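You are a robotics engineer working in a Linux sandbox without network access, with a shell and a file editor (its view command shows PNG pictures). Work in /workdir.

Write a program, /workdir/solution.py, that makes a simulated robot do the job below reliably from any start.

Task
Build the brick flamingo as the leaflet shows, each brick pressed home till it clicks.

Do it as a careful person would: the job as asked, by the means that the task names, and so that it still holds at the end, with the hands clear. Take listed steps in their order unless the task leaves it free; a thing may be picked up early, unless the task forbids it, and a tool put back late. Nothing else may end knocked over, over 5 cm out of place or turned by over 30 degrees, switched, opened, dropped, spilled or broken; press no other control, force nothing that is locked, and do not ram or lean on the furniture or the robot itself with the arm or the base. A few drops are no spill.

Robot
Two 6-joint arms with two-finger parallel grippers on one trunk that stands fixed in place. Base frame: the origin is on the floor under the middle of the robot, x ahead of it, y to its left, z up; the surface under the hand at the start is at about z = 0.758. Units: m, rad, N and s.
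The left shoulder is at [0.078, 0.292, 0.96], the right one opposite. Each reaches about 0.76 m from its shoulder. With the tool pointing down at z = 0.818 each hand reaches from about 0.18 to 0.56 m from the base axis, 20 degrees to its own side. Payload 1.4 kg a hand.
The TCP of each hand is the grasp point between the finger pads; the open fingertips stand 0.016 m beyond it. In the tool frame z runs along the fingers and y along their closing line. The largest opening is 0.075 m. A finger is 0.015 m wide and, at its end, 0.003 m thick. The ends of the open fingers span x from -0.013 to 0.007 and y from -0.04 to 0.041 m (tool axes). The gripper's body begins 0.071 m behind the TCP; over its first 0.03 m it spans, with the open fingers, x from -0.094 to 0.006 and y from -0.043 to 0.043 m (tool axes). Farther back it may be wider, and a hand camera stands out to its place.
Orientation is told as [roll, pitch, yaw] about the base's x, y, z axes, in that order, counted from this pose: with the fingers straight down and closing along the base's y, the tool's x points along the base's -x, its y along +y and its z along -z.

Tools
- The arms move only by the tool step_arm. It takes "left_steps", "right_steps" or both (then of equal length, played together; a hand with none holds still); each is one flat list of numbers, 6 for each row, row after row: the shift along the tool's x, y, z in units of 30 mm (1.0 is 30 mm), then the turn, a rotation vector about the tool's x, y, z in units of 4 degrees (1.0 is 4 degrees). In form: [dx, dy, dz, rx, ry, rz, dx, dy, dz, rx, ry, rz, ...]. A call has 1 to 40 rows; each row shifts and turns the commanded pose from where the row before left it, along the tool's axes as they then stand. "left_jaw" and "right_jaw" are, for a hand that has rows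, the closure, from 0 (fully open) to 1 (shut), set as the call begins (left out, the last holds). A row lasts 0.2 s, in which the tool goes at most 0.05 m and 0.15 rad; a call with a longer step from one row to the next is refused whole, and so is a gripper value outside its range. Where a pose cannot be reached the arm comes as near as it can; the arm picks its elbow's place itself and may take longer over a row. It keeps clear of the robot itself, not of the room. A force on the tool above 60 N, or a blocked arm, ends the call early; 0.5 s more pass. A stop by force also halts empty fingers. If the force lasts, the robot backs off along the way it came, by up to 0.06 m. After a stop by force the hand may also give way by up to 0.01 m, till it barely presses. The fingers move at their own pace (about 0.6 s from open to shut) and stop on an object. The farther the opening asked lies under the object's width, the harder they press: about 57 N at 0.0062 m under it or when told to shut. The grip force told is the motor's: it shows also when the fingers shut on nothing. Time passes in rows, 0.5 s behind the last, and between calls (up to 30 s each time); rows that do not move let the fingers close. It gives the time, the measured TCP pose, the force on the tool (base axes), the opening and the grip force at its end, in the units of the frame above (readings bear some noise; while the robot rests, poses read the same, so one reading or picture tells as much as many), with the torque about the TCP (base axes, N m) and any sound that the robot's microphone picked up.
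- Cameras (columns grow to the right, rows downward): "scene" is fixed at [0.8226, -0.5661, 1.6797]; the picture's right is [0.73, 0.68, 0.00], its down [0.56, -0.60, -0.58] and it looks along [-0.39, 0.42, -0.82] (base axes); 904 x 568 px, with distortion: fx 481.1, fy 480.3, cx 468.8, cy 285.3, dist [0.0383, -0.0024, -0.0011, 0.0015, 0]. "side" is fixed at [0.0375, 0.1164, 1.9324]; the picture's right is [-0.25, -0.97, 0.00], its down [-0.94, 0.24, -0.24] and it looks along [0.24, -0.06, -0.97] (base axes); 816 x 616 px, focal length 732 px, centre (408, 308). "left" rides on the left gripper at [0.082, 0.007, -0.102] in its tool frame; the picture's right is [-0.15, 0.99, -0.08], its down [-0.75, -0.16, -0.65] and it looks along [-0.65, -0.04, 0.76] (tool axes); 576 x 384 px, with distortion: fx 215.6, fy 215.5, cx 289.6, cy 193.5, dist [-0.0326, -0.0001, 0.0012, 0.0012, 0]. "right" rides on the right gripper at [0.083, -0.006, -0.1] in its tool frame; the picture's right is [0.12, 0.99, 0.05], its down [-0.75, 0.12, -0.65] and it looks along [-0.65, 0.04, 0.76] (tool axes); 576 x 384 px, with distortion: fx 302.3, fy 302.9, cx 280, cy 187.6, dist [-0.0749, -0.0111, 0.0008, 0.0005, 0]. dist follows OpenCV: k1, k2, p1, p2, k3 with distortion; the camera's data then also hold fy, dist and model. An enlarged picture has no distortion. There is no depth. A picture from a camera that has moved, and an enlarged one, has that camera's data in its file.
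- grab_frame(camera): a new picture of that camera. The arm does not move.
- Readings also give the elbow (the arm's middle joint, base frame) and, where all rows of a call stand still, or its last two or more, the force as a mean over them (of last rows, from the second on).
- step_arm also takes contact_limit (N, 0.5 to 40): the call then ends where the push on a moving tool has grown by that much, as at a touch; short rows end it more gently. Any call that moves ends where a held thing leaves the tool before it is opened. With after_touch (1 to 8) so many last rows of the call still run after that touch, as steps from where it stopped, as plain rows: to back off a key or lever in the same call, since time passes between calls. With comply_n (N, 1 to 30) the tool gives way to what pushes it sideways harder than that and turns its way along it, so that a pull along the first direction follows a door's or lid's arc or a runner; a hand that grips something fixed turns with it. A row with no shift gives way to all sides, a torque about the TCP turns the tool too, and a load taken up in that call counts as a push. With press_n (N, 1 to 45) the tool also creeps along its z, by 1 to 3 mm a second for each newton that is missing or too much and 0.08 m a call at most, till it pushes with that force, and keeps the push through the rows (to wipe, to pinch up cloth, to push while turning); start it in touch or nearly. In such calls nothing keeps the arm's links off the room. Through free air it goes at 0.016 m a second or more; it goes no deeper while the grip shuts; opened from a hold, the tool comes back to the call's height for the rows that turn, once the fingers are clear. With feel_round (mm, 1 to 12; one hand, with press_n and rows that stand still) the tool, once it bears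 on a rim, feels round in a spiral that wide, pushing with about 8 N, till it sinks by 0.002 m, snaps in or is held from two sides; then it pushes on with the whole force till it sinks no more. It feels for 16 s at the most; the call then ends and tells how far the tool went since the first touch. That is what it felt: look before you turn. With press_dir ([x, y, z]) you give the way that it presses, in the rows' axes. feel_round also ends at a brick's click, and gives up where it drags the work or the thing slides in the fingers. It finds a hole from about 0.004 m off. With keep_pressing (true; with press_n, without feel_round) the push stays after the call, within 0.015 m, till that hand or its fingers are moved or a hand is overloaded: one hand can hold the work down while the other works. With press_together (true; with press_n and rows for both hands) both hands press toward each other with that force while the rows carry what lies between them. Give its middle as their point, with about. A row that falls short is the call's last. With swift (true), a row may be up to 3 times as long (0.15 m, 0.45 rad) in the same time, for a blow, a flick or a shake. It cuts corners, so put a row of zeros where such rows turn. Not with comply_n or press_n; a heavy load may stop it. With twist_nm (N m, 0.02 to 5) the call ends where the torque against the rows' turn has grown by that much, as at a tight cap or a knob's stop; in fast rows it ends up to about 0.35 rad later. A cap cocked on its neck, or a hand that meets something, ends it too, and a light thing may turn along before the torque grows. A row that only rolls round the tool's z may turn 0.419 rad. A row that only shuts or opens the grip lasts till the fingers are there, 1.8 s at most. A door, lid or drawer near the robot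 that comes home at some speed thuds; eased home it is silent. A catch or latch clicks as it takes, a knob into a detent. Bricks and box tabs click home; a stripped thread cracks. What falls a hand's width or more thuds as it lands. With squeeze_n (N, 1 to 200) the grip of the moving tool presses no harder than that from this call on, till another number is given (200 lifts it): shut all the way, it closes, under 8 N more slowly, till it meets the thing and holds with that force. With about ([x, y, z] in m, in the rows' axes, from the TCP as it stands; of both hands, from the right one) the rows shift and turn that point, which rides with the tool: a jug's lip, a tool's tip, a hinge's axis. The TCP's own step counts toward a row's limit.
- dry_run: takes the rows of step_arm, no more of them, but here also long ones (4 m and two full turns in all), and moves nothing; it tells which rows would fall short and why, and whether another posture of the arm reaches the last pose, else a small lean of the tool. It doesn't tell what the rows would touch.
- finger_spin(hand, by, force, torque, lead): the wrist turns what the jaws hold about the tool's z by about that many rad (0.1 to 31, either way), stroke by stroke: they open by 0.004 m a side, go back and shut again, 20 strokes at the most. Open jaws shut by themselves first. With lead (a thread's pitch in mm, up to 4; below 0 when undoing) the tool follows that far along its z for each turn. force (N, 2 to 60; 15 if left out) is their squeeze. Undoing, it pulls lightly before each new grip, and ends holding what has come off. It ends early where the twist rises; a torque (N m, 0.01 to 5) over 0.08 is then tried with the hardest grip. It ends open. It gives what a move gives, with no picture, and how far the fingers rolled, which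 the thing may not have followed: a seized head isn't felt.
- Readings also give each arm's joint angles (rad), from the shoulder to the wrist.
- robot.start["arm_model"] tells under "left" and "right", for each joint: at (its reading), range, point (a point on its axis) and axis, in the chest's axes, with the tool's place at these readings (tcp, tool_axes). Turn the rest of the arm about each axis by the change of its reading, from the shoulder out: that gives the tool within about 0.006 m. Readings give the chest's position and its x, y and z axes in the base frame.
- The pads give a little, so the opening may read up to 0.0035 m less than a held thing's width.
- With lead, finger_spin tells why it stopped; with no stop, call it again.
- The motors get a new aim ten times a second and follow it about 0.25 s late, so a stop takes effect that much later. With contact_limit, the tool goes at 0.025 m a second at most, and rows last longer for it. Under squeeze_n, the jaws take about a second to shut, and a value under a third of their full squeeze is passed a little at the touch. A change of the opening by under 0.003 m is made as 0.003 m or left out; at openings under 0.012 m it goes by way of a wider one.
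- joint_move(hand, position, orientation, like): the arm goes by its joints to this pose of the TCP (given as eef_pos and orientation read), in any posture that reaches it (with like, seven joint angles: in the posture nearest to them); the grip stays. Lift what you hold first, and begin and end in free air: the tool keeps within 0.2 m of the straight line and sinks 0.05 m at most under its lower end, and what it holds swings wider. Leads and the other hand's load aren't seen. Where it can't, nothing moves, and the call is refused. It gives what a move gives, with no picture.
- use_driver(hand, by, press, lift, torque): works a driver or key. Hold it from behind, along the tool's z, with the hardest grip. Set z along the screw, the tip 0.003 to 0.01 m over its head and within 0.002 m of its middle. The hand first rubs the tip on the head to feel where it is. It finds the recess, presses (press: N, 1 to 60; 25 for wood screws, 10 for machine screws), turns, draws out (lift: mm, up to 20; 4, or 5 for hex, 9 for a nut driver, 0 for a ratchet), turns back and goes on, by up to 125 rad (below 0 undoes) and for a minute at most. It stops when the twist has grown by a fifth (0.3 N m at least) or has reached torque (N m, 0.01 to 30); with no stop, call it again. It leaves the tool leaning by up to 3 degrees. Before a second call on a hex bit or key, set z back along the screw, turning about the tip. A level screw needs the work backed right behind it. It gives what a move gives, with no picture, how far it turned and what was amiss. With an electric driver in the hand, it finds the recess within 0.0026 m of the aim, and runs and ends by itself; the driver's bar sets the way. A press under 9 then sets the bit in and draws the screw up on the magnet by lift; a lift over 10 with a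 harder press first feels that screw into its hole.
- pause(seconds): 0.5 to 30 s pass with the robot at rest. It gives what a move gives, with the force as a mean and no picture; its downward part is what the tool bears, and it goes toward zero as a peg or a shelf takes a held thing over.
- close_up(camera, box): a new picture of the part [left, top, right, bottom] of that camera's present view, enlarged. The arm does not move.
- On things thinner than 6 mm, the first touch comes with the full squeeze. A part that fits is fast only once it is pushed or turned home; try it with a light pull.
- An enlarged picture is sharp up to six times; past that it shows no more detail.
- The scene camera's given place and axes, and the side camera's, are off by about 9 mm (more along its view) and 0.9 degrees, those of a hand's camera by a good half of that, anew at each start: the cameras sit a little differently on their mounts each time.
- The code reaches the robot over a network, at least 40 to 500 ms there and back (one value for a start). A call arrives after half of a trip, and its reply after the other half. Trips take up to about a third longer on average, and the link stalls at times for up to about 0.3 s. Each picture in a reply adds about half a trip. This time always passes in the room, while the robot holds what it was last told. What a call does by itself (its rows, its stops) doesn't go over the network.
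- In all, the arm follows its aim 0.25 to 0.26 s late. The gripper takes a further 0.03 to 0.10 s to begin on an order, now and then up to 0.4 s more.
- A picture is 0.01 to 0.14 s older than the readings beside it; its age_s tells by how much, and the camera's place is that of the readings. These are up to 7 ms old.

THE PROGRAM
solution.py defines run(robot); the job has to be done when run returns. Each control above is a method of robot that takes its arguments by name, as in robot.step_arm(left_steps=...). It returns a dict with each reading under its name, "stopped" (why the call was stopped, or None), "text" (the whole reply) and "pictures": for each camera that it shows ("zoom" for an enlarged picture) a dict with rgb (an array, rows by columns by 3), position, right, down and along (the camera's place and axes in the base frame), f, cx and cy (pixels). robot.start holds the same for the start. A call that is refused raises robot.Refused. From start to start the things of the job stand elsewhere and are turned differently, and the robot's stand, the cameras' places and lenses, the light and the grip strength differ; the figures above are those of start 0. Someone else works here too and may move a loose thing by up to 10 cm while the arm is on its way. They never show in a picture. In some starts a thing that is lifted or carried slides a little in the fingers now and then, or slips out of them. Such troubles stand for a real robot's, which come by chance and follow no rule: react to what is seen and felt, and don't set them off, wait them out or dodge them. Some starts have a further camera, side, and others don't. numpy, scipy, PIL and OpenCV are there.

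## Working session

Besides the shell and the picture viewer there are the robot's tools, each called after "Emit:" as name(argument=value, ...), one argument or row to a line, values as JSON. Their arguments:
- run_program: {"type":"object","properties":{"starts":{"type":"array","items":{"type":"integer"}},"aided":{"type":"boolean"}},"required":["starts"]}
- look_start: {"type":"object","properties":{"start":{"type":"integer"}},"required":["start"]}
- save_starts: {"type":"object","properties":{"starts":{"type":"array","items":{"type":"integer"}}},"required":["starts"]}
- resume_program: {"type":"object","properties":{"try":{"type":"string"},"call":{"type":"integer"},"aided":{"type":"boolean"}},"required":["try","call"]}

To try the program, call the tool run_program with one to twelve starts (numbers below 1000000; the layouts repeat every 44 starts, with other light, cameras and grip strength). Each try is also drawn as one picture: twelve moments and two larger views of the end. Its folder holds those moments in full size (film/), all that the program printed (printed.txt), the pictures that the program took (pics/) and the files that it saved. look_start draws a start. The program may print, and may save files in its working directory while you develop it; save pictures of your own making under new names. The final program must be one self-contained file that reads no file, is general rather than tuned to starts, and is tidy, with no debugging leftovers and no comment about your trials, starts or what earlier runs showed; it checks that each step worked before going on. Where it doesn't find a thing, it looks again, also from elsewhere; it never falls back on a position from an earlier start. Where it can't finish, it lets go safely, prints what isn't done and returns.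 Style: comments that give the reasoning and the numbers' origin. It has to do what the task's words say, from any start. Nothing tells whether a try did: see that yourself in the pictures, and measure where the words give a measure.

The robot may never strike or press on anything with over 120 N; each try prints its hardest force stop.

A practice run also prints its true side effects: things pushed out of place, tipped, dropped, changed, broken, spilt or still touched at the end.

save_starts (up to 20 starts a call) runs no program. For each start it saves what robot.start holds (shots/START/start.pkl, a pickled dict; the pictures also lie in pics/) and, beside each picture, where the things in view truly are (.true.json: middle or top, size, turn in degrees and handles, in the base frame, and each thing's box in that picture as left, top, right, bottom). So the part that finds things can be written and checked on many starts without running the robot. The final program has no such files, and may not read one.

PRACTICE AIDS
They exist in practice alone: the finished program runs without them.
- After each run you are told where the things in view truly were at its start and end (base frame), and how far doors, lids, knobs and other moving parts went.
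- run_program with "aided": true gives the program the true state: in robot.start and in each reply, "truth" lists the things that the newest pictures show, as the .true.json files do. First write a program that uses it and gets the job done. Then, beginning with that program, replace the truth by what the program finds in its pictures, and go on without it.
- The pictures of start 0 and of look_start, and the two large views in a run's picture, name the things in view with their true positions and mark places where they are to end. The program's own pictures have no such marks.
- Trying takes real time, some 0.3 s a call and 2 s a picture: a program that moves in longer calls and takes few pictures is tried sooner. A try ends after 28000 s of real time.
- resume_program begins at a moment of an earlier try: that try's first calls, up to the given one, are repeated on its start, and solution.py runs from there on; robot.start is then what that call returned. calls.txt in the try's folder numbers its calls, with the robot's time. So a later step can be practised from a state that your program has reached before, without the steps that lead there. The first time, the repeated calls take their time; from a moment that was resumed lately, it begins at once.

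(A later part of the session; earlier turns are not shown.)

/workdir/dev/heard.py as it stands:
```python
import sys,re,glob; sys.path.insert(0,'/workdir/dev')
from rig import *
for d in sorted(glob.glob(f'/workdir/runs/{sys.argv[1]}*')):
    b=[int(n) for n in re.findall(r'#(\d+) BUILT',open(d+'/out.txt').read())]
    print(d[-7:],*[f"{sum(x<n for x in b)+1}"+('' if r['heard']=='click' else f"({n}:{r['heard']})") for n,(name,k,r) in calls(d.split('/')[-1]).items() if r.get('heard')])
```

Emit:
run_program(
  starts=[134,135,136,137,138,139,140,141,142,143,144,145],
)

```text
start 134: the program ran to its end; ended at 1821 s after 939 calls; force stops 0; side effects: none; picture: runs/041_start134/film.png
truly, at the start (base frame, m): light blue base plate middle [0.463, -0.126, 0.762], turned -84.0 degrees; light green two-by-two building plate middle [0.481, 0.195, 0.767], turned 173.0 degrees; orange round brick middle [0.618, 0.152, 0.768], turned -107.0 degrees; orange round brick middle [0.458, -0.012, 0.768], turned -95.0 degrees; orange round brick middle [0.563, -0.12, 0.768], turned -110.0 degrees; orange round brick middle [0.385, -0.584, 0.768], turned 48.0 degrees; pink two-by-six brick middle [0.54, 0.227, 0.773], turned -98.0 degrees; pink two-by-four brick middle [0.592, -0.564, 0.771], turned -78.0 degrees; white two-by-two sloped brick middle [0.547, 0.002, 0.768], turned -67.0 degrees; pink round brick middle [0.348, 0.244, 0.768], turned -33.0 degrees; red two-by-two sloped brick middle [0.405, -0.452, 0.773], turned 86.0 degrees; pink round brick middle [0.607, -0.429, 0.768], turned 58.0 degrees; pink two-by-three brick middle [0.383, 0.008, 0.768], turned 1.0 degrees; white one-by-two brick middle [0.334, 0.062, 0.768], turned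 110.0 degrees; black two-by-two sloped brick middle [0.368, -0.124, 0.768], turned 146.0 degrees; pink two-by-two building plate middle [0.303, -0.582, 0.762], turned -79.0 degrees
truly, at the end (base frame, m): light blue base plate middle [0.465, -0.125, 0.762], turned -82.0 degrees; light green two-by-two building plate middle [0.425, -0.066, 0.769], turned -172.0 degrees; orange round brick middle [0.469, -0.157, 0.794], turned -172.0 degrees; orange round brick middle [0.469, -0.157, 0.775], turned -82.0 degrees; orange round brick middle [0.463, -0.109, 0.775], turned -82.0 degrees; orange round brick middle [0.463, -0.109, 0.794], turned 98.0 degrees; pink two-by-six brick middle [0.465, -0.125, 0.813], turned 98.0 degrees; pink two-by-four brick middle [0.467, -0.141, 0.833], turned 98.0 degrees; white two-by-two sloped brick middle [0.461, -0.093, 0.833], turned 98.0 degrees; pink round brick middle [0.47, -0.157, 0.871], turned 7.0 degrees; red two-by-two sloped brick middle [0.465, -0.125, 0.852], turned 98.0 degrees; pink round brick middle [0.47, -0.157, 0.852], turned -82.0 degrees; pink two-by-three brick middle [0.471, -0.165, 0.89], turned -83.0 degrees; white one-by-two brick middle [0.469, -0.149, 0.909], turned 7.0 degrees; black two-by-two sloped brick middle [0.472, -0.172, 0.909], turned -83.0 degrees; pink two-by-two building plate middle [0.47, -0.156, 0.922], turned 7.0 degrees

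start 135: the program ran to its end; ended at 1305 s after 745 calls; force stops 0; side effects: none; picture: runs/041_start135/film.png
truly, at the start (base frame, m): light blue base plate middle [0.493, 0.104, 0.762], turned -35.0 degrees; light green two-by-two building plate middle [0.467, 0.415, 0.767], turned 32.0 degrees; orange round brick middle [0.464, 0.628, 0.768], turned 155.0 degrees; orange round brick middle [0.384, 0.26, 0.768], turned 129.0 degrees; orange round brick middle [0.358, 0.093, 0.768], turned -6.0 degrees; orange round brick middle [0.388, -0.004, 0.768], turned -100.0 degrees; pink two-by-six brick middle [0.55, 0.453, 0.773], turned 80.0 degrees; pink two-by-four brick middle [0.635, -0.217, 0.77], turned -118.0 degrees; white two-by-two sloped brick middle [0.614, 0.499, 0.768], turned -52.0 degrees; pink round brick middle [0.405, 0.337, 0.773], turned -40.0 degrees; red two-by-two sloped brick middle [0.461, -0.005, 0.768], turned -71.0 degrees; pink round brick middle [0.312, -0.015, 0.768], turned -72.0 degrees; pink two-by-three brick middle [0.307, -0.151, 0.768], turned -96.0 degrees; white one-by-two brick middle [0.568, 0.259, 0.768], turned -76.0 degrees; black two-by-two sloped brick middle [0.413, 0.466, 0.773], turned 71.0 degrees; pink two-by-two building plate middle [0.442, -0.348, 0.762], turned -149.0 degrees
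truly, at the end (base frame, m): light blue base plate middle [0.466, 0.107, 0.762], turned -32.0 degrees; light green two-by-two building plate middle [0.537, 0.1, 0.768], turned -32.0 degrees; orange round brick middle [0.438, 0.124, 0.794], turned 58.0 degrees; orange round brick middle [0.479, 0.098, 0.794], turned 148.0 degrees; orange round brick middle [0.479, 0.098, 0.775], turned -32.0 degrees; orange round brick middle [0.438, 0.124, 0.775], turned 148.0 degrees; pink two-by-six brick middle [0.466, 0.107, 0.813], turned -32.0 degrees; pink two-by-four brick middle [0.452, 0.115, 0.832], turned -32.0 degrees; white two-by-two sloped brick middle [0.493, 0.09, 0.832], turned -32.0 degrees; pink round brick middle [0.439, 0.124, 0.871], turned -122.0 degrees; red two-by-two sloped brick middle [0.466, 0.107, 0.851], turned -32.0 degrees; pink round brick middle [0.438, 0.124, 0.851], turned 148.0 degrees; pink two-by-three brick middle [0.432, 0.128, 0.89], turned 148.0 degrees; white one-by-two brick middle [0.445, 0.119, 0.909], turned 58.0 degrees; black two-by-two sloped brick middle [0.425, 0.132, 0.909], turned 148.0 degrees; pink two-by-two building plate middle [0.439, 0.123, 0.922], turned -122.0 degrees

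start 136: the program ran to its end; ended at 1606 s after 773 calls; force stops 0; side effects: none; picture: runs/041_start136/film.png
truly, at the start (base frame, m): light blue base plate middle [0.49, 0.187, 0.761], turned -87.0 degrees; light green two-by-two building plate middle [0.44, 0.411, 0.766], turned 122.0 degrees; orange round brick middle [0.39, 0.196, 0.768], turned -151.0 degrees; orange round brick middle [0.73, 0.473, 0.768], turned -147.0 degrees; orange round brick middle [0.405, 0.48, 0.773], turned -163.0 degrees; orange round brick middle [0.546, -0.307, 0.768], turned -43.0 degrees; pink two-by-six brick middle [0.334, 0.567, 0.768], turned 41.0 degrees; pink two-by-four brick middle [0.573, 0.037, 0.768], turned 9.0 degrees; white two-by-two sloped brick middle [0.332, 0.132, 0.768], turned -7.0 degrees; pink round brick middle [0.575, -0.212, 0.773], turned 15.0 degrees; red two-by-two sloped brick middle [0.415, -0.322, 0.768], turned 107.0 degrees; pink round brick middle [0.478, -0.317, 0.768], turned -141.0 degrees; pink two-by-three brick middle [0.4, 0.115, 0.768], turned -109.0 degrees; white one-by-two brick middle [0.603, 0.458, 0.768], turned 82.0 degrees; black two-by-two sloped brick middle [0.487, 0.603, 0.768], turned -174.0 degrees; pink two-by-two building plate middle [0.495, 0.043, 0.761], turned -170.0 degrees
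truly, at the end (base frame, m): light blue base plate middle [0.483, 0.186, 0.761], turned -87.0 degrees; light green two-by-two building plate middle [0.518, 0.124, 0.768], turned 93.0 degrees; orange round brick middle [0.484, 0.17, 0.774], turned 3.0 degrees; orange round brick middle [0.482, 0.218, 0.793], turned -177.0 degrees; orange round brick middle [0.482, 0.218, 0.774], turned -177.0 degrees; orange round brick middle [0.484, 0.17, 0.793], turned -177.0 degrees; pink two-by-six brick middle [0.483, 0.186, 0.812], turned -87.0 degrees; pink two-by-four brick middle [0.483, 0.202, 0.832], turned -87.0 degrees; white two-by-two sloped brick middle [0.485, 0.154, 0.832], turned -87.0 degrees; pink round brick middle [0.482, 0.219, 0.87], turned -87.0 degrees; red two-by-two sloped brick middle [0.483, 0.186, 0.851], turned -87.0 degrees; pink round brick middle [0.482, 0.219, 0.851], turned -87.0 degrees; pink two-by-three brick middle [0.481, 0.228, 0.889], turned 93.0 degrees; white one-by-two brick middle [0.482, 0.213, 0.909], turned 2.0 degrees; black two-by-two sloped brick middle [0.481, 0.237, 0.908], turned 93.0 degrees; pink two-by-two building plate middle [0.482, 0.221, 0.922], turned -178.0 degrees

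start 137: the program ran to its end; ended at 1362 s after 788 calls; force stops 0; side effects: none; picture: runs/041_start137/film.png
truly, at the start (base frame, m): light blue base plate middle [0.492, 0.033, 0.765], turned -70.0 degrees; light green two-by-two building plate middle [0.394, 0.268, 0.77], turned -104.0 degrees; orange round brick middle [0.355, 0.024, 0.771], turned -25.0 degrees; orange round brick middle [0.447, 0.484, 0.771], turned -65.0 degrees; orange round brick middle [0.615, -0.075, 0.771], turned 13.0 degrees; orange round brick middle [0.406, -0.358, 0.771], turned -39.0 degrees; pink two-by-six brick middle [0.647, 0.397, 0.771], turned 130.0 degrees; pink two-by-four brick middle [0.6, -0.208, 0.776], turned 50.0 degrees; white two-by-two sloped brick middle [0.476, -0.307, 0.776], turned -66.0 degrees; pink round brick middle [0.571, 0.083, 0.771], turned 66.0 degrees; red two-by-two sloped brick middle [0.367, -0.105, 0.771], turned 165.0 degrees; pink round brick middle [0.506, 0.221, 0.776], turned 33.0 degrees; pink two-by-three brick middle [0.34, -0.04, 0.771], turned 13.0 degrees; white one-by-two brick middle [0.524, 0.3, 0.776], turned -80.0 degrees; black two-by-two sloped brick middle [0.477, 0.29, 0.776], turned 116.0 degrees; pink two-by-two building plate middle [0.429, -0.43, 0.765], turned 62.0 degrees
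truly, at the end (base frame, m): light blue base plate middle [0.446, 0.052, 0.765], turned -67.0 degrees; light green two-by-two building plate middle [0.501, 0.005, 0.771], turned -67.0 degrees; orange round brick middle [0.453, 0.037, 0.777], turned 23.0 degrees; orange round brick middle [0.453, 0.037, 0.797], turned 23.0 degrees; orange round brick middle [0.434, 0.081, 0.797], turned 23.0 degrees; orange round brick middle [0.434, 0.081, 0.777], turned -157.0 degrees; pink two-by-six brick middle [0.447, 0.052, 0.816], turned 113.0 degrees; pink two-by-four brick middle [0.44, 0.066, 0.835], turned 113.0 degrees; white two-by-two sloped brick middle [0.459, 0.022, 0.835], turned -67.0 degrees; pink round brick middle [0.434, 0.081, 0.854], turned 23.0 degrees; red two-by-two sloped brick middle [0.447, 0.052, 0.854], turned -67.0 degrees; pink round brick middle [0.434, 0.081, 0.874], turned 23.0 degrees; pink two-by-three brick middle [0.431, 0.089, 0.893], turned -67.0 degrees; white one-by-two brick middle [0.437, 0.074, 0.912], turned -157.0 degrees; black two-by-two sloped brick middle [0.428, 0.096, 0.912], turned 113.0 degrees; pink two-by-two building plate middle [0.434, 0.081, 0.925], turned 113.0 degrees

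start 138: the program ran to its end; ended at 1288 s after 713 calls; force stops 0; side effects: none; picture: runs/041_start138/film.png
truly, at the start (base frame, m): light blue base plate middle [0.458, 0.025, 0.766], turned -74.0 degrees; light green two-by-two building plate middle [0.398, 0.282, 0.771], turned -75.0 degrees; orange round brick middle [0.499, 0.184, 0.777], turned 55.0 degrees; orange round brick middle [0.312, 0.068, 0.772], turned -99.0 degrees; orange round brick middle [0.676, -0.24, 0.777], turned 110.0 degrees; orange round brick middle [0.349, -0.138, 0.772], turned -164.0 degrees; pink two-by-six brick middle [0.636, 0.392, 0.775], turned 23.0 degrees; pink two-by-four brick middle [0.443, -0.474, 0.772], turned 88.0 degrees; white two-by-two sloped brick middle [0.336, 0.198, 0.777], turned -156.0 degrees; pink round brick middle [0.557, 0.074, 0.772], turned -30.0 degrees; red two-by-two sloped brick middle [0.449, -0.113, 0.772], turned -166.0 degrees; pink round brick middle [0.436, -0.176, 0.777], turned 1.0 degrees; pink two-by-three brick middle [0.577, -0.049, 0.772], turned 128.0 degrees; white one-by-two brick middle [0.38, -0.033, 0.772], turned -52.0 degrees; black two-by-two sloped brick middle [0.521, -0.105, 0.772], turned 176.0 degrees; pink two-by-two building plate middle [0.55, -0.344, 0.771], turned 6.0 degrees
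truly, at the end (base frame, m): light blue base plate middle [0.456, 0.026, 0.766], turned -74.0 degrees; light green two-by-two building plate middle [0.504, -0.027, 0.772], turned -164.0 degrees; orange round brick middle [0.447, 0.057, 0.779], turned 16.0 degrees; orange round brick middle [0.46, 0.011, 0.779], turned -164.0 degrees; orange round brick middle [0.447, 0.057, 0.798], turned -74.0 degrees; orange round brick middle [0.46, 0.011, 0.798], turned 16.0 degrees; pink two-by-six brick middle [0.456, 0.026, 0.817], turned -74.0 degrees; pink two-by-four brick middle [0.451, 0.041, 0.836], turned 106.0 degrees; white two-by-two sloped brick middle [0.465, -0.005, 0.836], turned -74.0 degrees; pink round brick middle [0.447, 0.057, 0.856], turned -74.0 degrees; red two-by-two sloped brick middle [0.456, 0.026, 0.856], turned -74.0 degrees; pink round brick middle [0.447, 0.057, 0.875], turned -164.0 degrees; pink two-by-three brick middle [0.445, 0.065, 0.894], turned 106.0 degrees; white one-by-two brick middle [0.45, 0.05, 0.913], turned -164.0 degrees; black two-by-two sloped brick middle [0.443, 0.073, 0.913], turned 105.0 degrees; pink two-by-two building plate middle [0.448, 0.057, 0.926], turned 16.0 degrees

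start 139: the program ran to its end; ended at 1411 s after 818 calls; force stops 0; side effects: none; picture: runs/041_start139/film.png
truly, at the start (base frame, m): light blue base plate middle [0.456, 0.06, 0.771], turned -91.0 degrees; light green two-by-two building plate middle [0.431, 0.349, 0.776], turned 170.0 degrees; orange round brick middle [0.349, 0.554, 0.777], turned -117.0 degrees; orange round brick middle [0.346, 0.197, 0.777], turned 10.0 degrees; orange round brick middle [0.345, 0.047, 0.777], turned 180.0 degrees; orange round brick middle [0.503, -0.184, 0.782], turned 124.0 degrees; pink two-by-six brick middle [0.611, 0.434, 0.779], turned 65.0 degrees; pink two-by-four brick middle [0.53, -0.298, 0.782], turned 1.0 degrees; white two-by-two sloped brick middle [0.291, 0.48, 0.777], turned -117.0 degrees; pink round brick middle [0.308, 0.307, 0.777], turned -137.0 degrees; red two-by-two sloped brick middle [0.364, -0.301, 0.777], turned 5.0 degrees; pink round brick middle [0.419, -0.123, 0.782], turned 36.0 degrees; pink two-by-three brick middle [0.34, -0.17, 0.777], turned 80.0 degrees; white one-by-two brick middle [0.515, 0.175, 0.777], turned -109.0 degrees; black two-by-two sloped brick middle [0.579, 0.041, 0.777], turned -80.0 degrees; pink two-by-two building plate middle [0.65, -0.178, 0.771], turned 119.0 degrees
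truly, at the end (base frame, m): light blue base plate middle [0.448, 0.05, 0.771], turned -91.0 degrees; light green two-by-two building plate middle [0.479, -0.015, 0.777], turned 179.0 degrees; orange round brick middle [0.448, 0.082, 0.803], turned 179.0 degrees; orange round brick middle [0.448, 0.082, 0.783], turned 179.0 degrees; orange round brick middle [0.447, 0.034, 0.783], turned -1.0 degrees; orange round brick middle [0.447, 0.034, 0.803], turned -1.0 degrees; pink two-by-six brick middle [0.448, 0.05, 0.822], turned -91.0 degrees; pink two-by-four brick middle [0.448, 0.066, 0.841], turned -91.0 degrees; white two-by-two sloped brick middle [0.447, 0.018, 0.841], turned -91.0 degrees; pink round brick middle [0.448, 0.082, 0.879], turned 89.0 degrees; red two-by-two sloped brick middle [0.448, 0.05, 0.86], turned -91.0 degrees; pink round brick middle [0.448, 0.082, 0.86], turned -1.0 degrees; pink two-by-three brick middle [0.448, 0.09, 0.899], turned 89.0 degrees; white one-by-two brick middle [0.448, 0.074, 0.918], turned 179.0 degrees; black two-by-two sloped brick middle [0.448, 0.098, 0.918], turned 89.0 degrees; pink two-by-two building plate middle [0.448, 0.082, 0.931], turned -1.0 degrees

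start 140: the program ran to its end; ended at 1117 s after 688 calls; force stops 0; side effects: none; picture: runs/041_start140/film.png
truly, at the start (base frame, m): light blue base plate middle [0.542, 0.07, 0.759], turned -80.0 degrees; light green two-by-two building plate middle [0.454, -0.213, 0.764], turned 22.0 degrees; orange round brick middle [0.531, 0.572, 0.766], turned -59.0 degrees; orange round brick middle [0.334, 0.415, 0.766], turned -37.0 degrees; orange round brick middle [0.371, -0.233, 0.766], turned 160.0 degrees; orange round brick middle [0.409, -0.319, 0.771], turned 106.0 degrees; pink two-by-six brick middle [0.581, 0.404, 0.771], turned 93.0 degrees; pink two-by-four brick middle [0.643, -0.437, 0.766], turned -28.0 degrees; white two-by-two sloped brick middle [0.485, 0.206, 0.766], turned 144.0 degrees; pink round brick middle [0.371, 0.548, 0.766], turned 96.0 degrees; red two-by-two sloped brick middle [0.39, 0.007, 0.766], turned -117.0 degrees; pink round brick middle [0.369, -0.092, 0.766], turned 14.0 degrees; pink two-by-three brick middle [0.459, -0.138, 0.771], turned 165.0 degrees; white one-by-two brick middle [0.544, 0.207, 0.766], turned 22.0 degrees; black two-by-two sloped brick middle [0.399, 0.136, 0.766], turned 41.0 degrees; pink two-by-two building plate middle [0.489, 0.407, 0.764], turned 5.0 degrees
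truly, at the end (base frame, m): light blue base plate middle [0.444, 0.017, 0.759], turned -79.0 degrees; light green two-by-two building plate middle [0.401, 0.073, 0.766], turned 11.0 degrees; orange round brick middle [0.45, -0.015, 0.791], turned 101.0 degrees; orange round brick middle [0.441, 0.032, 0.792], turned 11.0 degrees; orange round brick middle [0.441, 0.032, 0.772], turned 101.0 degrees; orange round brick middle [0.45, -0.015, 0.772], turned 101.0 degrees; pink two-by-six brick middle [0.444, 0.017, 0.811], turned -79.0 degrees; pink two-by-four brick middle [0.447, 0.001, 0.83], turned 101.0 degrees; white two-by-two sloped brick middle [0.438, 0.048, 0.83], turned 101.0 degrees; pink round brick middle [0.451, -0.015, 0.868], turned -169.0 degrees; red two-by-two sloped brick middle [0.444, 0.016, 0.849], turned 101.0 degrees; pink round brick middle [0.45, -0.015, 0.849], turned -169.0 degrees; pink two-by-three brick middle [0.452, -0.023, 0.888], turned 101.0 degrees; white one-by-two brick middle [0.449, -0.007, 0.907], turned 11.0 degrees; black two-by-two sloped brick middle [0.454, -0.031, 0.907], turned -79.0 degrees; pink two-by-two building plate middle [0.451, -0.015, 0.92], turned -79.0 degrees

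start 141: the program ran to its end; ended at 1269 s after 745 calls; force stops 0; side effects: none; picture: runs/041_start141/film.png
truly, at the start (base frame, m): light blue base plate middle [0.412, 0.054, 0.767], turned -94.0 degrees; light green two-by-two building plate middle [0.375, 0.296, 0.772], turned 152.0 degrees; orange round brick middle [0.329, 0.317, 0.778], turned -146.0 degrees; orange round brick middle [0.238, 0.269, 0.773], turned 120.0 degrees; orange round brick middle [0.281, -0.427, 0.773], turned 144.0 degrees; orange round brick middle [0.481, -0.064, 0.773], turned -72.0 degrees; pink two-by-six brick middle [0.451, 0.268, 0.778], turned 105.0 degrees; pink two-by-four brick middle [0.462, -0.315, 0.778], turned 180.0 degrees; white two-by-two sloped brick middle [0.532, 0.345, 0.773], turned -149.0 degrees; pink round brick middle [0.242, 0.472, 0.773], turned -93.0 degrees; red two-by-two sloped brick middle [0.386, -0.235, 0.778], turned -90.0 degrees; pink round brick middle [0.463, -0.138, 0.778], turned 24.0 degrees; pink two-by-three brick middle [0.32, -0.062, 0.773], turned -2.0 degrees; white one-by-two brick middle [0.357, 0.227, 0.778], turned 79.0 degrees; black two-by-two sloped brick middle [0.259, 0.083, 0.773], turned 175.0 degrees; pink two-by-two building plate middle [0.262, -0.007, 0.767], turned 39.0 degrees
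truly, at the end (base frame, m): light blue base plate middle [0.41, 0.058, 0.767], turned -94.0 degrees; light green two-by-two building plate middle [0.437, -0.008, 0.774], turned -4.0 degrees; orange round brick middle [0.412, 0.09, 0.799], turned 86.0 degrees; orange round brick middle [0.412, 0.09, 0.78], turned -4.0 degrees; orange round brick middle [0.409, 0.042, 0.799], turned -4.0 degrees; orange round brick middle [0.409, 0.042, 0.78], turned -4.0 degrees; pink two-by-six brick middle [0.41, 0.058, 0.818], turned 86.0 degrees; pink two-by-four brick middle [0.411, 0.074, 0.837], turned -94.0 degrees; white two-by-two sloped brick middle [0.408, 0.026, 0.838], turned -94.0 degrees; pink round brick middle [0.412, 0.09, 0.876], turned 86.0 degrees; red two-by-two sloped brick middle [0.41, 0.058, 0.857], turned -94.0 degrees; pink round brick middle [0.412, 0.09, 0.857], turned 86.0 degrees; pink two-by-three brick middle [0.413, 0.098, 0.895], turned 86.0 degrees; white one-by-two brick middle [0.412, 0.082, 0.914], turned -4.0 degrees; black two-by-two sloped brick middle [0.414, 0.106, 0.914], turned 86.0 degrees; pink two-by-two building plate middle [0.413, 0.09, 0.927], turned 86.0 degrees

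start 142: the program ran to its end; ended at 153 s after 85 calls; force stops 0; side effects: none; picture: runs/041_start142/film.png
truly, at the start (base frame, m): light blue base plate middle [0.409, 0.158, 0.77], turned -65.0 degrees; light green two-by-two building plate middle [0.383, -0.164, 0.775], turned -164.0 degrees; orange round brick middle [0.459, 0.403, 0.781], turned 110.0 degrees; orange round brick middle [0.275, 0.237, 0.776], turned 165.0 degrees; orange round brick middle [0.45, 0.031, 0.776], turned -18.0 degrees; orange round brick middle [0.292, 0.174, 0.776], turned 150.0 degrees; pink two-by-six brick middle [0.196, 0.45, 0.776], turned -93.0 degrees; pink two-by-four brick middle [0.415, -0.339, 0.776], turned -16.0 degrees; white two-by-two sloped brick middle [0.42, 0.338, 0.781], turned -172.0 degrees; pink round brick middle [0.303, 0.589, 0.776], turned -168.0 degrees; red two-by-two sloped brick middle [0.54, 0.04, 0.776], turned 16.0 degrees; pink round brick middle [0.278, -0.026, 0.776], turned -68.0 degrees; pink two-by-three brick middle [0.335, -0.258, 0.776], turned -110.0 degrees; white one-by-two brick middle [0.38, 0.02, 0.776], turned -130.0 degrees; black two-by-two sloped brick middle [0.505, 0.152, 0.776], turned -67.0 degrees; pink two-by-two building plate middle [0.386, 0.415, 0.775], turned 10.0 degrees
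truly, at the end (base frame, m): light blue base plate middle [0.409, 0.158, 0.77], turned -65.0 degrees; light green two-by-two building plate middle [0.383, -0.164, 0.775], turned -164.0 degrees; orange round brick middle [0.459, 0.403, 0.781], turned 110.0 degrees; orange round brick middle [0.275, 0.237, 0.776], turned 165.0 degrees; orange round brick middle [0.45, 0.031, 0.776], turned -18.0 degrees; orange round brick middle [0.292, 0.174, 0.776], turned 150.0 degrees; pink two-by-six brick middle [0.196, 0.45, 0.776], turned -93.0 degrees; pink two-by-four brick middle [0.415, -0.339, 0.776], turned -16.0 degrees; white two-by-two sloped brick middle [0.42, 0.338, 0.781], turned -172.0 degrees; pink round brick middle [0.303, 0.589, 0.776], turned -168.0 degrees; red two-by-two sloped brick middle [0.54, 0.04, 0.776], turned 16.0 degrees; pink round brick middle [0.278, -0.026, 0.776], turned -68.0 degrees; pink two-by-three brick middle [0.335, -0.258, 0.776], turned -110.0 degrees; white one-by-two brick middle [0.38, 0.02, 0.776], turned -130.0 degrees; black two-by-two sloped brick middle [0.505, 0.152, 0.776], turned -67.0 degrees; pink two-by-two building plate middle [0.386, 0.415, 0.775], turned 10.0 degrees
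Not finished, as the base plate could not be seen well enough to calibrate the arms. Still to go on: green 2x2 plate, orange round brick, orange round brick, orange round brick, orange round brick, pink 2x6 brick, white slope, pink 2x4 brick, pink round brick, red slope, pink round brick, pink 2x3 brick, white 1x2 brick, black slope, pink 2x2 plate.

start 143: the program ran to its end; ended at 1635 s after 897 calls; force stops 0; side effects: none; picture: runs/041_start143/film.png
truly, at the start (base frame, m): light blue base plate middle [0.422, 0.031, 0.768], turned -104.0 degrees; light green two-by-two building plate middle [0.485, 0.271, 0.773], turned -110.0 degrees; orange round brick middle [0.469, 0.209, 0.779], turned 24.0 degrees; orange round brick middle [0.419, 0.329, 0.779], turned 116.0 degrees; orange round brick middle [0.444, -0.55, 0.774], turned -170.0 degrees; orange round brick middle [0.323, -0.021, 0.774], turned -179.0 degrees; pink two-by-six brick middle [0.307, 0.19, 0.774], turned 68.0 degrees; pink two-by-four brick middle [0.539, -0.322, 0.774], turned 72.0 degrees; white two-by-two sloped brick middle [0.299, -0.33, 0.779], turned -1.0 degrees; pink round brick middle [0.488, 0.133, 0.774], turned 46.0 degrees; red two-by-two sloped brick middle [0.578, 0.358, 0.779], turned 18.0 degrees; pink round brick middle [0.36, -0.101, 0.774], turned -86.0 degrees; pink two-by-three brick middle [0.372, -0.332, 0.779], turned 68.0 degrees; white one-by-two brick middle [0.346, 0.324, 0.774], turned 167.0 degrees; black two-by-two sloped brick middle [0.313, 0.074, 0.774], turned -19.0 degrees; pink two-by-two building plate middle [0.248, -0.326, 0.768], turned 104.0 degrees
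truly, at the end (base frame, m): light blue base plate middle [0.426, 0.029, 0.768], turned -100.0 degrees; light green two-by-two building plate middle [0.406, 0.098, 0.774], turned 79.0 degrees; orange round brick middle [0.42, -0.002, 0.78], turned -10.0 degrees; orange round brick middle [0.429, 0.045, 0.8], turned 79.0 degrees; orange round brick middle [0.42, -0.003, 0.8], turned 170.0 degrees; orange round brick middle [0.429, 0.045, 0.78], turned -11.0 degrees; pink two-by-six brick middle [0.426, 0.029, 0.819], turned -100.0 degrees; pink two-by-four brick middle [0.423, 0.013, 0.838], turned -100.0 degrees; white two-by-two sloped brick middle [0.432, 0.06, 0.838], turned 80.0 degrees; pink round brick middle [0.421, -0.003, 0.877], turned -11.0 degrees; red two-by-two sloped brick middle [0.426, 0.029, 0.857], turned 80.0 degrees; pink round brick middle [0.42, -0.003, 0.857], turned -101.0 degrees; pink two-by-three brick middle [0.419, -0.011, 0.896], turned 79.0 degrees; white one-by-two brick middle [0.422, 0.005, 0.915], turned 170.0 degrees; black two-by-two sloped brick middle [0.418, -0.019, 0.915], turned -101.0 degrees; pink two-by-two building plate middle [0.421, -0.003, 0.928], turned -10.0 degrees

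start 144: the program ran to its end; ended at 1637 s after 926 calls; force stops 0; side effects: none; picture: runs/041_start144/film.png
truly, at the start (base frame, m): light blue base plate middle [0.461, 0.015, 0.759], turned -82.0 degrees; light green two-by-two building plate middle [0.449, 0.311, 0.764], turned -141.0 degrees; orange round brick middle [0.391, 0.317, 0.77], turned -44.0 degrees; orange round brick middle [0.309, 0.118, 0.765], turned 63.0 degrees; orange round brick middle [0.506, -0.282, 0.77], turned -99.0 degrees; orange round brick middle [0.356, -0.318, 0.765], turned 49.0 degrees; pink two-by-six brick middle [0.433, 0.494, 0.765], turned -178.0 degrees; pink two-by-four brick middle [0.452, -0.21, 0.77], turned 22.0 degrees; white two-by-two sloped brick middle [0.369, 0.126, 0.765], turned 159.0 degrees; pink round brick middle [0.505, 0.307, 0.77], turned 175.0 degrees; red two-by-two sloped brick middle [0.484, -0.421, 0.765], turned -74.0 degrees; pink round brick middle [0.545, -0.161, 0.77], turned -35.0 degrees; pink two-by-three brick middle [0.575, -0.071, 0.765], turned 116.0 degrees; white one-by-two brick middle [0.533, 0.16, 0.765], turned -1.0 degrees; black two-by-two sloped brick middle [0.255, 0.37, 0.765], turned -154.0 degrees; pink two-by-two building plate middle [0.36, -0.023, 0.759], turned 90.0 degrees
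truly, at the end (base frame, m): light blue base plate middle [0.438, -0.03, 0.759], turned -82.0 degrees; light green two-by-two building plate middle [0.397, 0.029, 0.766], turned -82.0 degrees; orange round brick middle [0.442, -0.061, 0.791], turned 98.0 degrees; orange round brick middle [0.435, -0.014, 0.772], turned 8.0 degrees; orange round brick middle [0.442, -0.061, 0.772], turned -82.0 degrees; orange round brick middle [0.435, -0.014, 0.791], turned 98.0 degrees; pink two-by-six brick middle [0.438, -0.03, 0.81], turned 98.0 degrees; pink two-by-four brick middle [0.44, -0.046, 0.83], turned 98.0 degrees; white two-by-two sloped brick middle [0.433, 0.002, 0.83], turned 98.0 degrees; pink round brick middle [0.442, -0.062, 0.868], turned 98.0 degrees; red two-by-two sloped brick middle [0.437, -0.03, 0.849], turned 98.0 degrees; pink round brick middle [0.442, -0.062, 0.849], turned -172.0 degrees; pink two-by-three brick middle [0.443, -0.069, 0.887], turned -82.0 degrees; white one-by-two brick middle [0.44, -0.054, 0.906], turned 8.0 degrees; black two-by-two sloped brick middle [0.444, -0.077, 0.906], turned -82.0 degrees; pink two-by-two building plate middle [0.441, -0.061, 0.919], turned 8.0 degrees

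start 145: the program ran to its end; ended at 1347 s after 831 calls; force stops 0; side effects: none; picture: runs/041_start145/film.png
truly, at the start (base frame, m): light blue base plate middle [0.364, 0.142, 0.768], turned -91.0 degrees; light green two-by-two building plate middle [0.305, 0.362, 0.773], turned -2.0 degrees; orange round brick middle [0.239, 0.16, 0.774], turned -18.0 degrees; orange round brick middle [0.176, 0.558, 0.774], turned -121.0 degrees; orange round brick middle [0.507, -0.045, 0.779], turned 5.0 degrees; orange round brick middle [0.372, -0.385, 0.774], turned -177.0 degrees; pink two-by-six brick middle [0.461, 0.504, 0.776], turned -93.0 degrees; pink two-by-four brick middle [0.456, 0.024, 0.774], turned -118.0 degrees; white two-by-two sloped brick middle [0.249, 0.057, 0.774], turned 156.0 degrees; pink round brick middle [0.268, 0.246, 0.782], turned 152.0 degrees; red two-by-two sloped brick middle [0.277, -0.019, 0.774], turned -130.0 degrees; pink round brick middle [0.44, -0.232, 0.779], turned -128.0 degrees; pink two-by-three brick middle [0.573, -0.37, 0.774], turned 129.0 degrees; white one-by-two brick middle [0.181, 0.264, 0.774], turned 125.0 degrees; black two-by-two sloped brick middle [0.467, 0.161, 0.774], turned -174.0 degrees; pink two-by-two building plate middle [0.378, 0.013, 0.768], turned 32.0 degrees
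truly, at the end (base frame, m): light blue base plate middle [0.363, 0.139, 0.768], turned -92.0 degrees; light green two-by-two building plate middle [0.393, 0.074, 0.774], turned -92.0 degrees; orange round brick middle [0.362, 0.123, 0.781], turned -2.0 degrees; orange round brick middle [0.362, 0.123, 0.8], turned 89.0 degrees; orange round brick middle [0.363, 0.171, 0.781], turned 88.0 degrees; orange round brick middle [0.363, 0.171, 0.8], turned 89.0 degrees; pink two-by-six brick middle [0.362, 0.139, 0.819], turned 88.0 degrees; pink two-by-four brick middle [0.363, 0.155, 0.838], turned 88.0 degrees; white two-by-two sloped brick middle [0.361, 0.107, 0.838], turned -92.0 degrees; pink round brick middle [0.363, 0.171, 0.858], turned -2.0 degrees; red two-by-two sloped brick middle [0.362, 0.139, 0.858], turned -91.0 degrees; pink round brick middle [0.363, 0.171, 0.877], turned 179.0 degrees; pink two-by-three brick middle [0.363, 0.179, 0.896], turned 88.0 degrees; white one-by-two brick middle [0.362, 0.163, 0.915], turned -2.0 degrees; black two-by-two sloped brick middle [0.363, 0.187, 0.915], turned 88.0 degrees; pink two-by-two building plate middle [0.362, 0.171, 0.928], turned -91.0 degrees
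```

```bash
cd /workdir; cat dev/sum.sh; dev/sum.sh 041 | cut -c1-260; python3 dev/heard.py 041; cut -c1-230 runs/041_start142/out.txt
```

```text
#!/bin/bash
for d in /workdir/runs/$1*; do echo -n "$(basename $d): "; grep -aE "BUILT|INTERR|tight|put |top press|twist -?[12]|^#[0-9]* slide|clearing|fell short|rake|upset" $d/out.txt | sed -E 's/ BUILT /:B/; s/INTERRUPTED the //; s/(put) .*/\1/; s/pick .*(twist [-0-9]*).*/\1/; s/ \[.*//' | cut -c2-75 | paste -sd'|' ; done
041_start134: 363:B1|393:B2|424:B3|459:B4|473 put|514:B5|525 put|569:B6|580 put|617:B7|629 put|674:B8|703:B9|732:B10|743 put|795:B11|828:B12|867:B13|896:B14|937:B15
041_start135: 141:B1|172:B2|205:B3|234:B4|264:B5|307:B6|307 twist 15|319 put|355:B7|359 pink 2x4 brick has moved|370 put|424 pink 2x4 brick could not be lined up with its studs|451:B8|451 slide|497:B9|510 put|555:B10|585:B11|614:B12|642:B13|651 put|691:B14|702
041_start136: 189:B1|219:B2|250:B3|264 put|305:B4|317 put|350:B5|382:B6|423:B7|457:B8|469 put|507:B9|521 put|556:B10|567 put|613:B11|644:B12|693:B13|734:B14|771:B15
041_start137: 138 slide|204:B1|235:B2|263:B3|294:B4|335:B5|345 INTERRUPTED something keeps the fingers from the pink 2x6 brick|359 put|395:B6|443:B7|495:B8|528:B9|542 put|594:B10|627:B11|657:B12|688:B13|721:B14|752:B15|764    top press 26 0|775    top press 26
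041_start138: 180:B1|210:B2|237:B3|267:B4|296:B5|331:B6|368:B7|396:B8|429:B9|435 red slope is not between the fingers|439 red slope is no longer there|488:B10|516:B11|547:B12|589:B13|603 put|647:B14|677:B15|689    top press 26 0|698    top press 26 0|705    to
041_start139: 137:B1|170:B2|199:B3|232:B4|265:B5|267 pink 2x6 brick has moved|279 put|319:B6|354:B7|368 put|457:B8|490:B9|501 put|541:B10|573:B11|602:B12|720:B13|729 put|763:B14|777 put|816:B15
041_start140: 139 clearing|148 put|155 slide|203:B1|229:B2|257:B3|290:B4|317:B5|317 twist 15|329 put|366:B6|399:B7|430:B8|459:B9|513:B10|542:B11|572:B12|615:B13|655:B14|686:B15
041_start141: 179:B1|208:B2|239:B3|241 orange round brick is no longer there|275:B4|332:B5|363:B6|373 put|417:B7|500:B8|529:B9|565:B10|593:B11|626:B12|657:B13|703:B14|743:B15
041_start142: 
041_start143: 188:B1|225:B2|256:B3|286:B4|323:B5|358:B6|405:B7|417 put|455:B8|457 pink round brick is no longer there|496:B9|510 put|566:B10|595 pink round brick is no longer there|629:B11|662:B12|772:B13|785 put|843:B14|853 put|895:B15
041_start144: 309 slide|359:B1|396:B2|427:B3|459:B4|491:B5|521:B6|560:B7|598:B8|626:B9|654:B10|686:B11|686 twist 15|700 put|744:B12|755 put|829:B13|842 put|882:B14|924:B15
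041_start145: 112 clearing|124 put|133 green 2x2 plate is no longer there|149 fingers did not shut on the sides of the green 2x2 plate|181:B1|210:B2|239:B3|266:B4|304:B5|359:B6|361 white slope is no longer there|425 white slope is no longer there|429 rake left
tart134 1 2 3 4 5 6 7 8 9 10 11 12 13 14 15
tart135 1 2 3 4 5 6 7 8 9 10 11 12 13 14 15
tart136 1 2 3 4 5 6 7 8 9 10 11 12 13 14 15
tart137 1 2 3(258:click, pop, click) 4 5 6(389:click, pop) 6 7(427:pop) 7(438:click, click) 8 9 10 11 12 13 14 15
tart138 1 2 3 4(262:click, pop, click, pop, click) 5 6 7 8 9 10 11 12 13 14 15 16
tart139 1 2 3 4 5 6 7 8 9 10 11 12 13 14 15
tart140 1 2 3 4 5 6 7 8 9 10 11 12 13 14 15
tart141 1 2 3 4 5 6 7 8 9 10 11 12 13 14 15
tart142
tart143 1 2 3 4 5 6 7 8 9 10 11 12 13 14 15
tart144 1 2 3 4 5 6 7 8 9 10 11 12 13 14 15
tart145 1 2 3 4 4(264:pop) 5 6(354:click, click) 7 8 9 10 11 11(624:pop, pop) 12 13 14 14 15(793:click, click)
#0 -- state, built 0 t 1.91 cpu 1.65
#3 left fingers 1.17 [0.62 -0.76 -9.08 -0.16 -0.17 -0.30]
#6 right fingers 1.18 [3.42 -7.58 -1.65 0.06 -0.02 0.11]
#8    build ((0.191 0.878) (0.205 0.94) (0.221 0.847) (0.0329 0.0408))
#9    build ((0.668 1.19) (0.324 0.71) (0.0567 0.11))
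#11    build ((0.0246 0.00819))
#12    build ((0.957 1.13) (0.0126 0.0198))
#14    build ((0.0183 -0.0245))
#15    build ((0.0147 -0.0294))
#17    build ((0.0909 0.413) (0.177 0.355) (0.134 0.468) (0.162 0.543) (0.11 0.322) (0.203 0.536) (0.107 0.211) (0.155 0.465) (0.104 0.215) (0.102 0.118) (0.0266 -0.00875) (0.0901 0.139) (0.029 -0.0137) (0.0824 0.163) (0.0672 0.03
#18    build ((0.187 0.781) (0.0628 0.117))
#20    build ((0.0484 0.0834))
#21    build ((0.0209 0.0511))
#23    build ((0.0605 0.187))
#24    build ((0.0986 0.474))
#26    build ((0.147 0.601))
#27    build ((0.981 1.09) (0.226 0.64) (0.174 0.194) (0.254 0.416) (0.257 0.438) (0.28 0.414) (0.193 0.398) (0.11 0.0816) (0.237 0.391) (0.125 0.424))
#29    build ((0.0165 0.0975))
#30    build ((0.857 1.06) (0.853 1.03) (0.817 0.895) (0.087 0.274))
#32    build ((0.149 0.222) (0.146 0.135) (0.215 0.265) (0.109 0.0489) (0.162 0.154) (0.169 0.248) (0.144 0.173) (0.0922 0.157) (0.0929 0.152))
#33    build ((0.803 0.631) (0.721 0.61) (0.257 0.0873) (0.2 0.236) (0.24 0.251) (0.163 0.154) (0.252 0.099) (0.175 0.0718) (0.21 0.0388) (0.159 0.106) (0.0745 0.139))
#35    build ((0.0458 0.0851))
#36    build ((0.0771 0.118))
#38    build ((0.0646 0.0821))
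#39    build ((1.02 1.17) (0.933 1) (0.831 0.74) (0.556 0.169) (0.499 0.0606) (0.451 -0.00371) (0.408 0.0872) (0.362 -0.0115) (0.0669 0.0404))
#41    build ((0.286 0.837))
#42    build ((1.02 1.11) (0.711 0.397) (0.648 0.522) (0.688 0.652) (0.482 0.0216) (0.455 0.087) (0.525 0.428) (0.376 -0.0996) (0.294 0.848))
#44    build ((0.513 0.859) (0.102 0.178))
#45    build ((0.957 1.16) (0.703 0.556) (0.332 0.528) (0.533 0.843) (0.128 -0.000986) (0.238 0.165) (0.0986 0.558) (0.221 0.819) (0.0884 0.0213) (0.167 0.145) (0.117 0.101) (0.172 0.167) (0.121 0.24))
#49    build ((0.276 0.74) (0.33 0.791) (0.123 0.417))
#50    build ((0.328 0.751) (0.148 0.522))
#52    build ((0.102 0.388))
#53    build ((0.209 0.256) (0.202 0.166) (0.323 0.704) (0.266 0.641) (0.286 0.426) (0.0646 0.445))
#55    build ((0.112 0.202))
#56    build ((0.124 0.223))
#58    build ((0.088 0.222))
#59    build ((0.15 0.285) (0.281 0.201) (0.283 0.275) (0.608 0.841) (0.276 0.633) (0.346 0.253) (0.187 0.38) (0.233 0.328) (0.0597 0.224))
#61    build ((0.362 0.602) (0.0677 0.0974))
#62    build ((0.329 0.0814) (0.173 -0.0255) (0.149 -0.0613) (0.373 -0.0781) (0.557 0.626) (0.543 0.412) (0.6 0.476) (0.661 0.596) (0.739 1.04) (0.0584 0.106))
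#64    build ((0.0742 0.132))
#65    build ((0.0229 0.129))
#67    build ((0.188 0.362))
#68    build ((0.351 0.556) (0.229 0.585) (0.278 0.576) (0.567 0.535) (0.658 0.762) (0.0833 -0.0164) (0.0824 0.0239) (0.0723 0.00971) (0.184 0.347) (0.249 0.437) (0.173 0.23) (0.215 0.596) (0.224 0.433) (0.141 0.283) (0.105 0.224)
#70    build ((0.16 0.285))
#71    build ((0.244 0.468))
#73    build ((0.0802 0.128))
#74    build ((0.11 0.224))
#76    build ((0.096 0.232))
#77    build ((0.0871 0.213))
#79    build ((0.0335 0.137))
#80    build ((0.0255 0.101))
#82    build ((0.0146 0.0229))
#83    build ((0.156 0.287) (0.0973 0.0364) (0.166 0.655) (0.135 0.503) (0.174 0.176) (0.204 0.678) (0.143 0.278) (0.0588 0.128) (0.18 0.578) (0.21 0.568) (0.219 0.612) (0.208 0.69) (0.144 0.509) (0.142 0.503) (0.0731 0.232) (0.18
```

```bash
cd /workdir && cat dev/pics.py; cat src/f_calib.py; python3 dev/pics.py /tmp/p.png $(for n in 8 9 11 12 14 15 17 18 20 21 26 27 49 50 52 53 55 56 61 62 64 65 70 71; do echo 041_start142:$n; done)
```

```text
"""pics.py OUT RUN:N ... -> montage of logged pictures, with the fits drawn where it was a 'measure'"""
import sys; sys.path.insert(0,'/workdir/dev')
from viz import *
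ims=[]; cache={}
for a in sys.argv[2:]:
    run,n=a.split(':'); raw=n.endswith('r'); n=int(n.rstrip('r'))
    if run not in cache: cache={run:(calls(run),{k['n']:k for k in notes(run,'measure')})}
    C,M=cache[run]; pic=picture_from(zoom(C,n)); items=[]
    if n in M and not raw:
        k=M[n]; pic.screens=[(Jaws(k['gap']),inv(k['mount']))]; sh=FLAMINGO[k['step']][0]
        parts=[(s,inv(k['slot'])@T) for s,T in FLAMINGO[:k['step']]]
        items=[(Outline(pic,[(sh,np.eye(4))],k['held']),k['held']),(Outline(pic,parts,k['model'],[(sh,k['held'])]),k['model'])]
    im=cv2.resize(overlay(pic,items),(576,384),interpolation=cv2.INTER_AREA); cv2.putText(im,a,(5,18),0,.55,(0,255,255),1,cv2.LINE_AA); ims.append(im)
w=2 if len(ims)<=4 else 3
while len(ims)%w: ims.append(ims[0]*0)
cv2.imwrite(sys.argv[1],np.vstack([np.hstack(ims[i:i+w]) for i in range(0,len(ims),w)]))
from e_arm import *


def calibrate(views):
    """Find the arms' errors from views of the base plate, which lies level and
    still: (arm, joint readings, plate in the camera frame) each. Sets them in
    the arms and gives the plate's frame."""
    arms = list(dict.fromkeys(arm for arm, _, _ in views))
    arm, read, seen = views[-1]
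    first = upright(arm.told.forward(read) @ arm.mount @ seen)
    # Unknowns in units of their usual size. Of the joints' zeros the wrist's are off
    # the most; the fingers' outline has left little doubt about the camera's mount;
    # and in the starting posture the tool's place, unlike its turn, is read well.
    usual = np.r_[np.array([0.5, 0.5, 0.5, 2.5, 2.5, 2.5]) * DEG, [0.5 * MM] * 3, [0.4 * DEG] * 3, [1.5 * MM] * 3]

    def unpack(x):
        errors = {}
        for arm, error in zip(arms, x[4:].reshape(len(arms), -1) * usual):
            stand = (arm.told.forward(arm.first) - arm.told.forward(arm.first + error[:6]))[:3, 3] + error[12:]
            errors[arm] = stand, error[:6], from_twist(error[6:12]) @ arm.mount
        return shift(*x[:3] * MM) @ first @ spin(EZ, x[3] * DEG), errors

    def misfit(x, weights):
        (plate, errors), rows = unpack(x), []
        for (arm, read, seen), weight in zip(views, weights):
            stand, offsets, mount = errors[arm]
            off = inv(plate) @ shift(*stand) @ arm.told.forward(read + offsets) @ mount @ seen
            rows.append(weight * to_twist(nearest_turn(BASE, off, np.eye(4))) / np.repeat([1.5 * MM, 0.3 * DEG], 3))
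        return np.concatenate(rows + [x[4:]])

    x, weights = np.zeros(4 + len(arms) * len(usual)), np.ones(len(views))
    for _ in range(3):                  # views that disagree with the rest lose weight
        x = optimize.least_squares(misfit, x, args=[weights], max_nfev=4, x_scale=30).x
        worst = np.abs(misfit(x, np.ones(len(views)))[:6 * len(views)]).reshape(-1, 6).max(1)
        weights = 1 / np.hypot(1, worst / 2)
    plate, errors = unpack(x)
    for arm, (stand, offsets, mount) in errors.items():
        arm.kin, arm.offsets, arm.mount = Kinematics(arm.model, arm.chest + stand), offsets, mount
    trace("calibrated", worst, plate[:3, 3] / MM, yaw_of(plate) / DEG, [arm.offsets / DEG for arm in arms])  # DEV
    return plate
```

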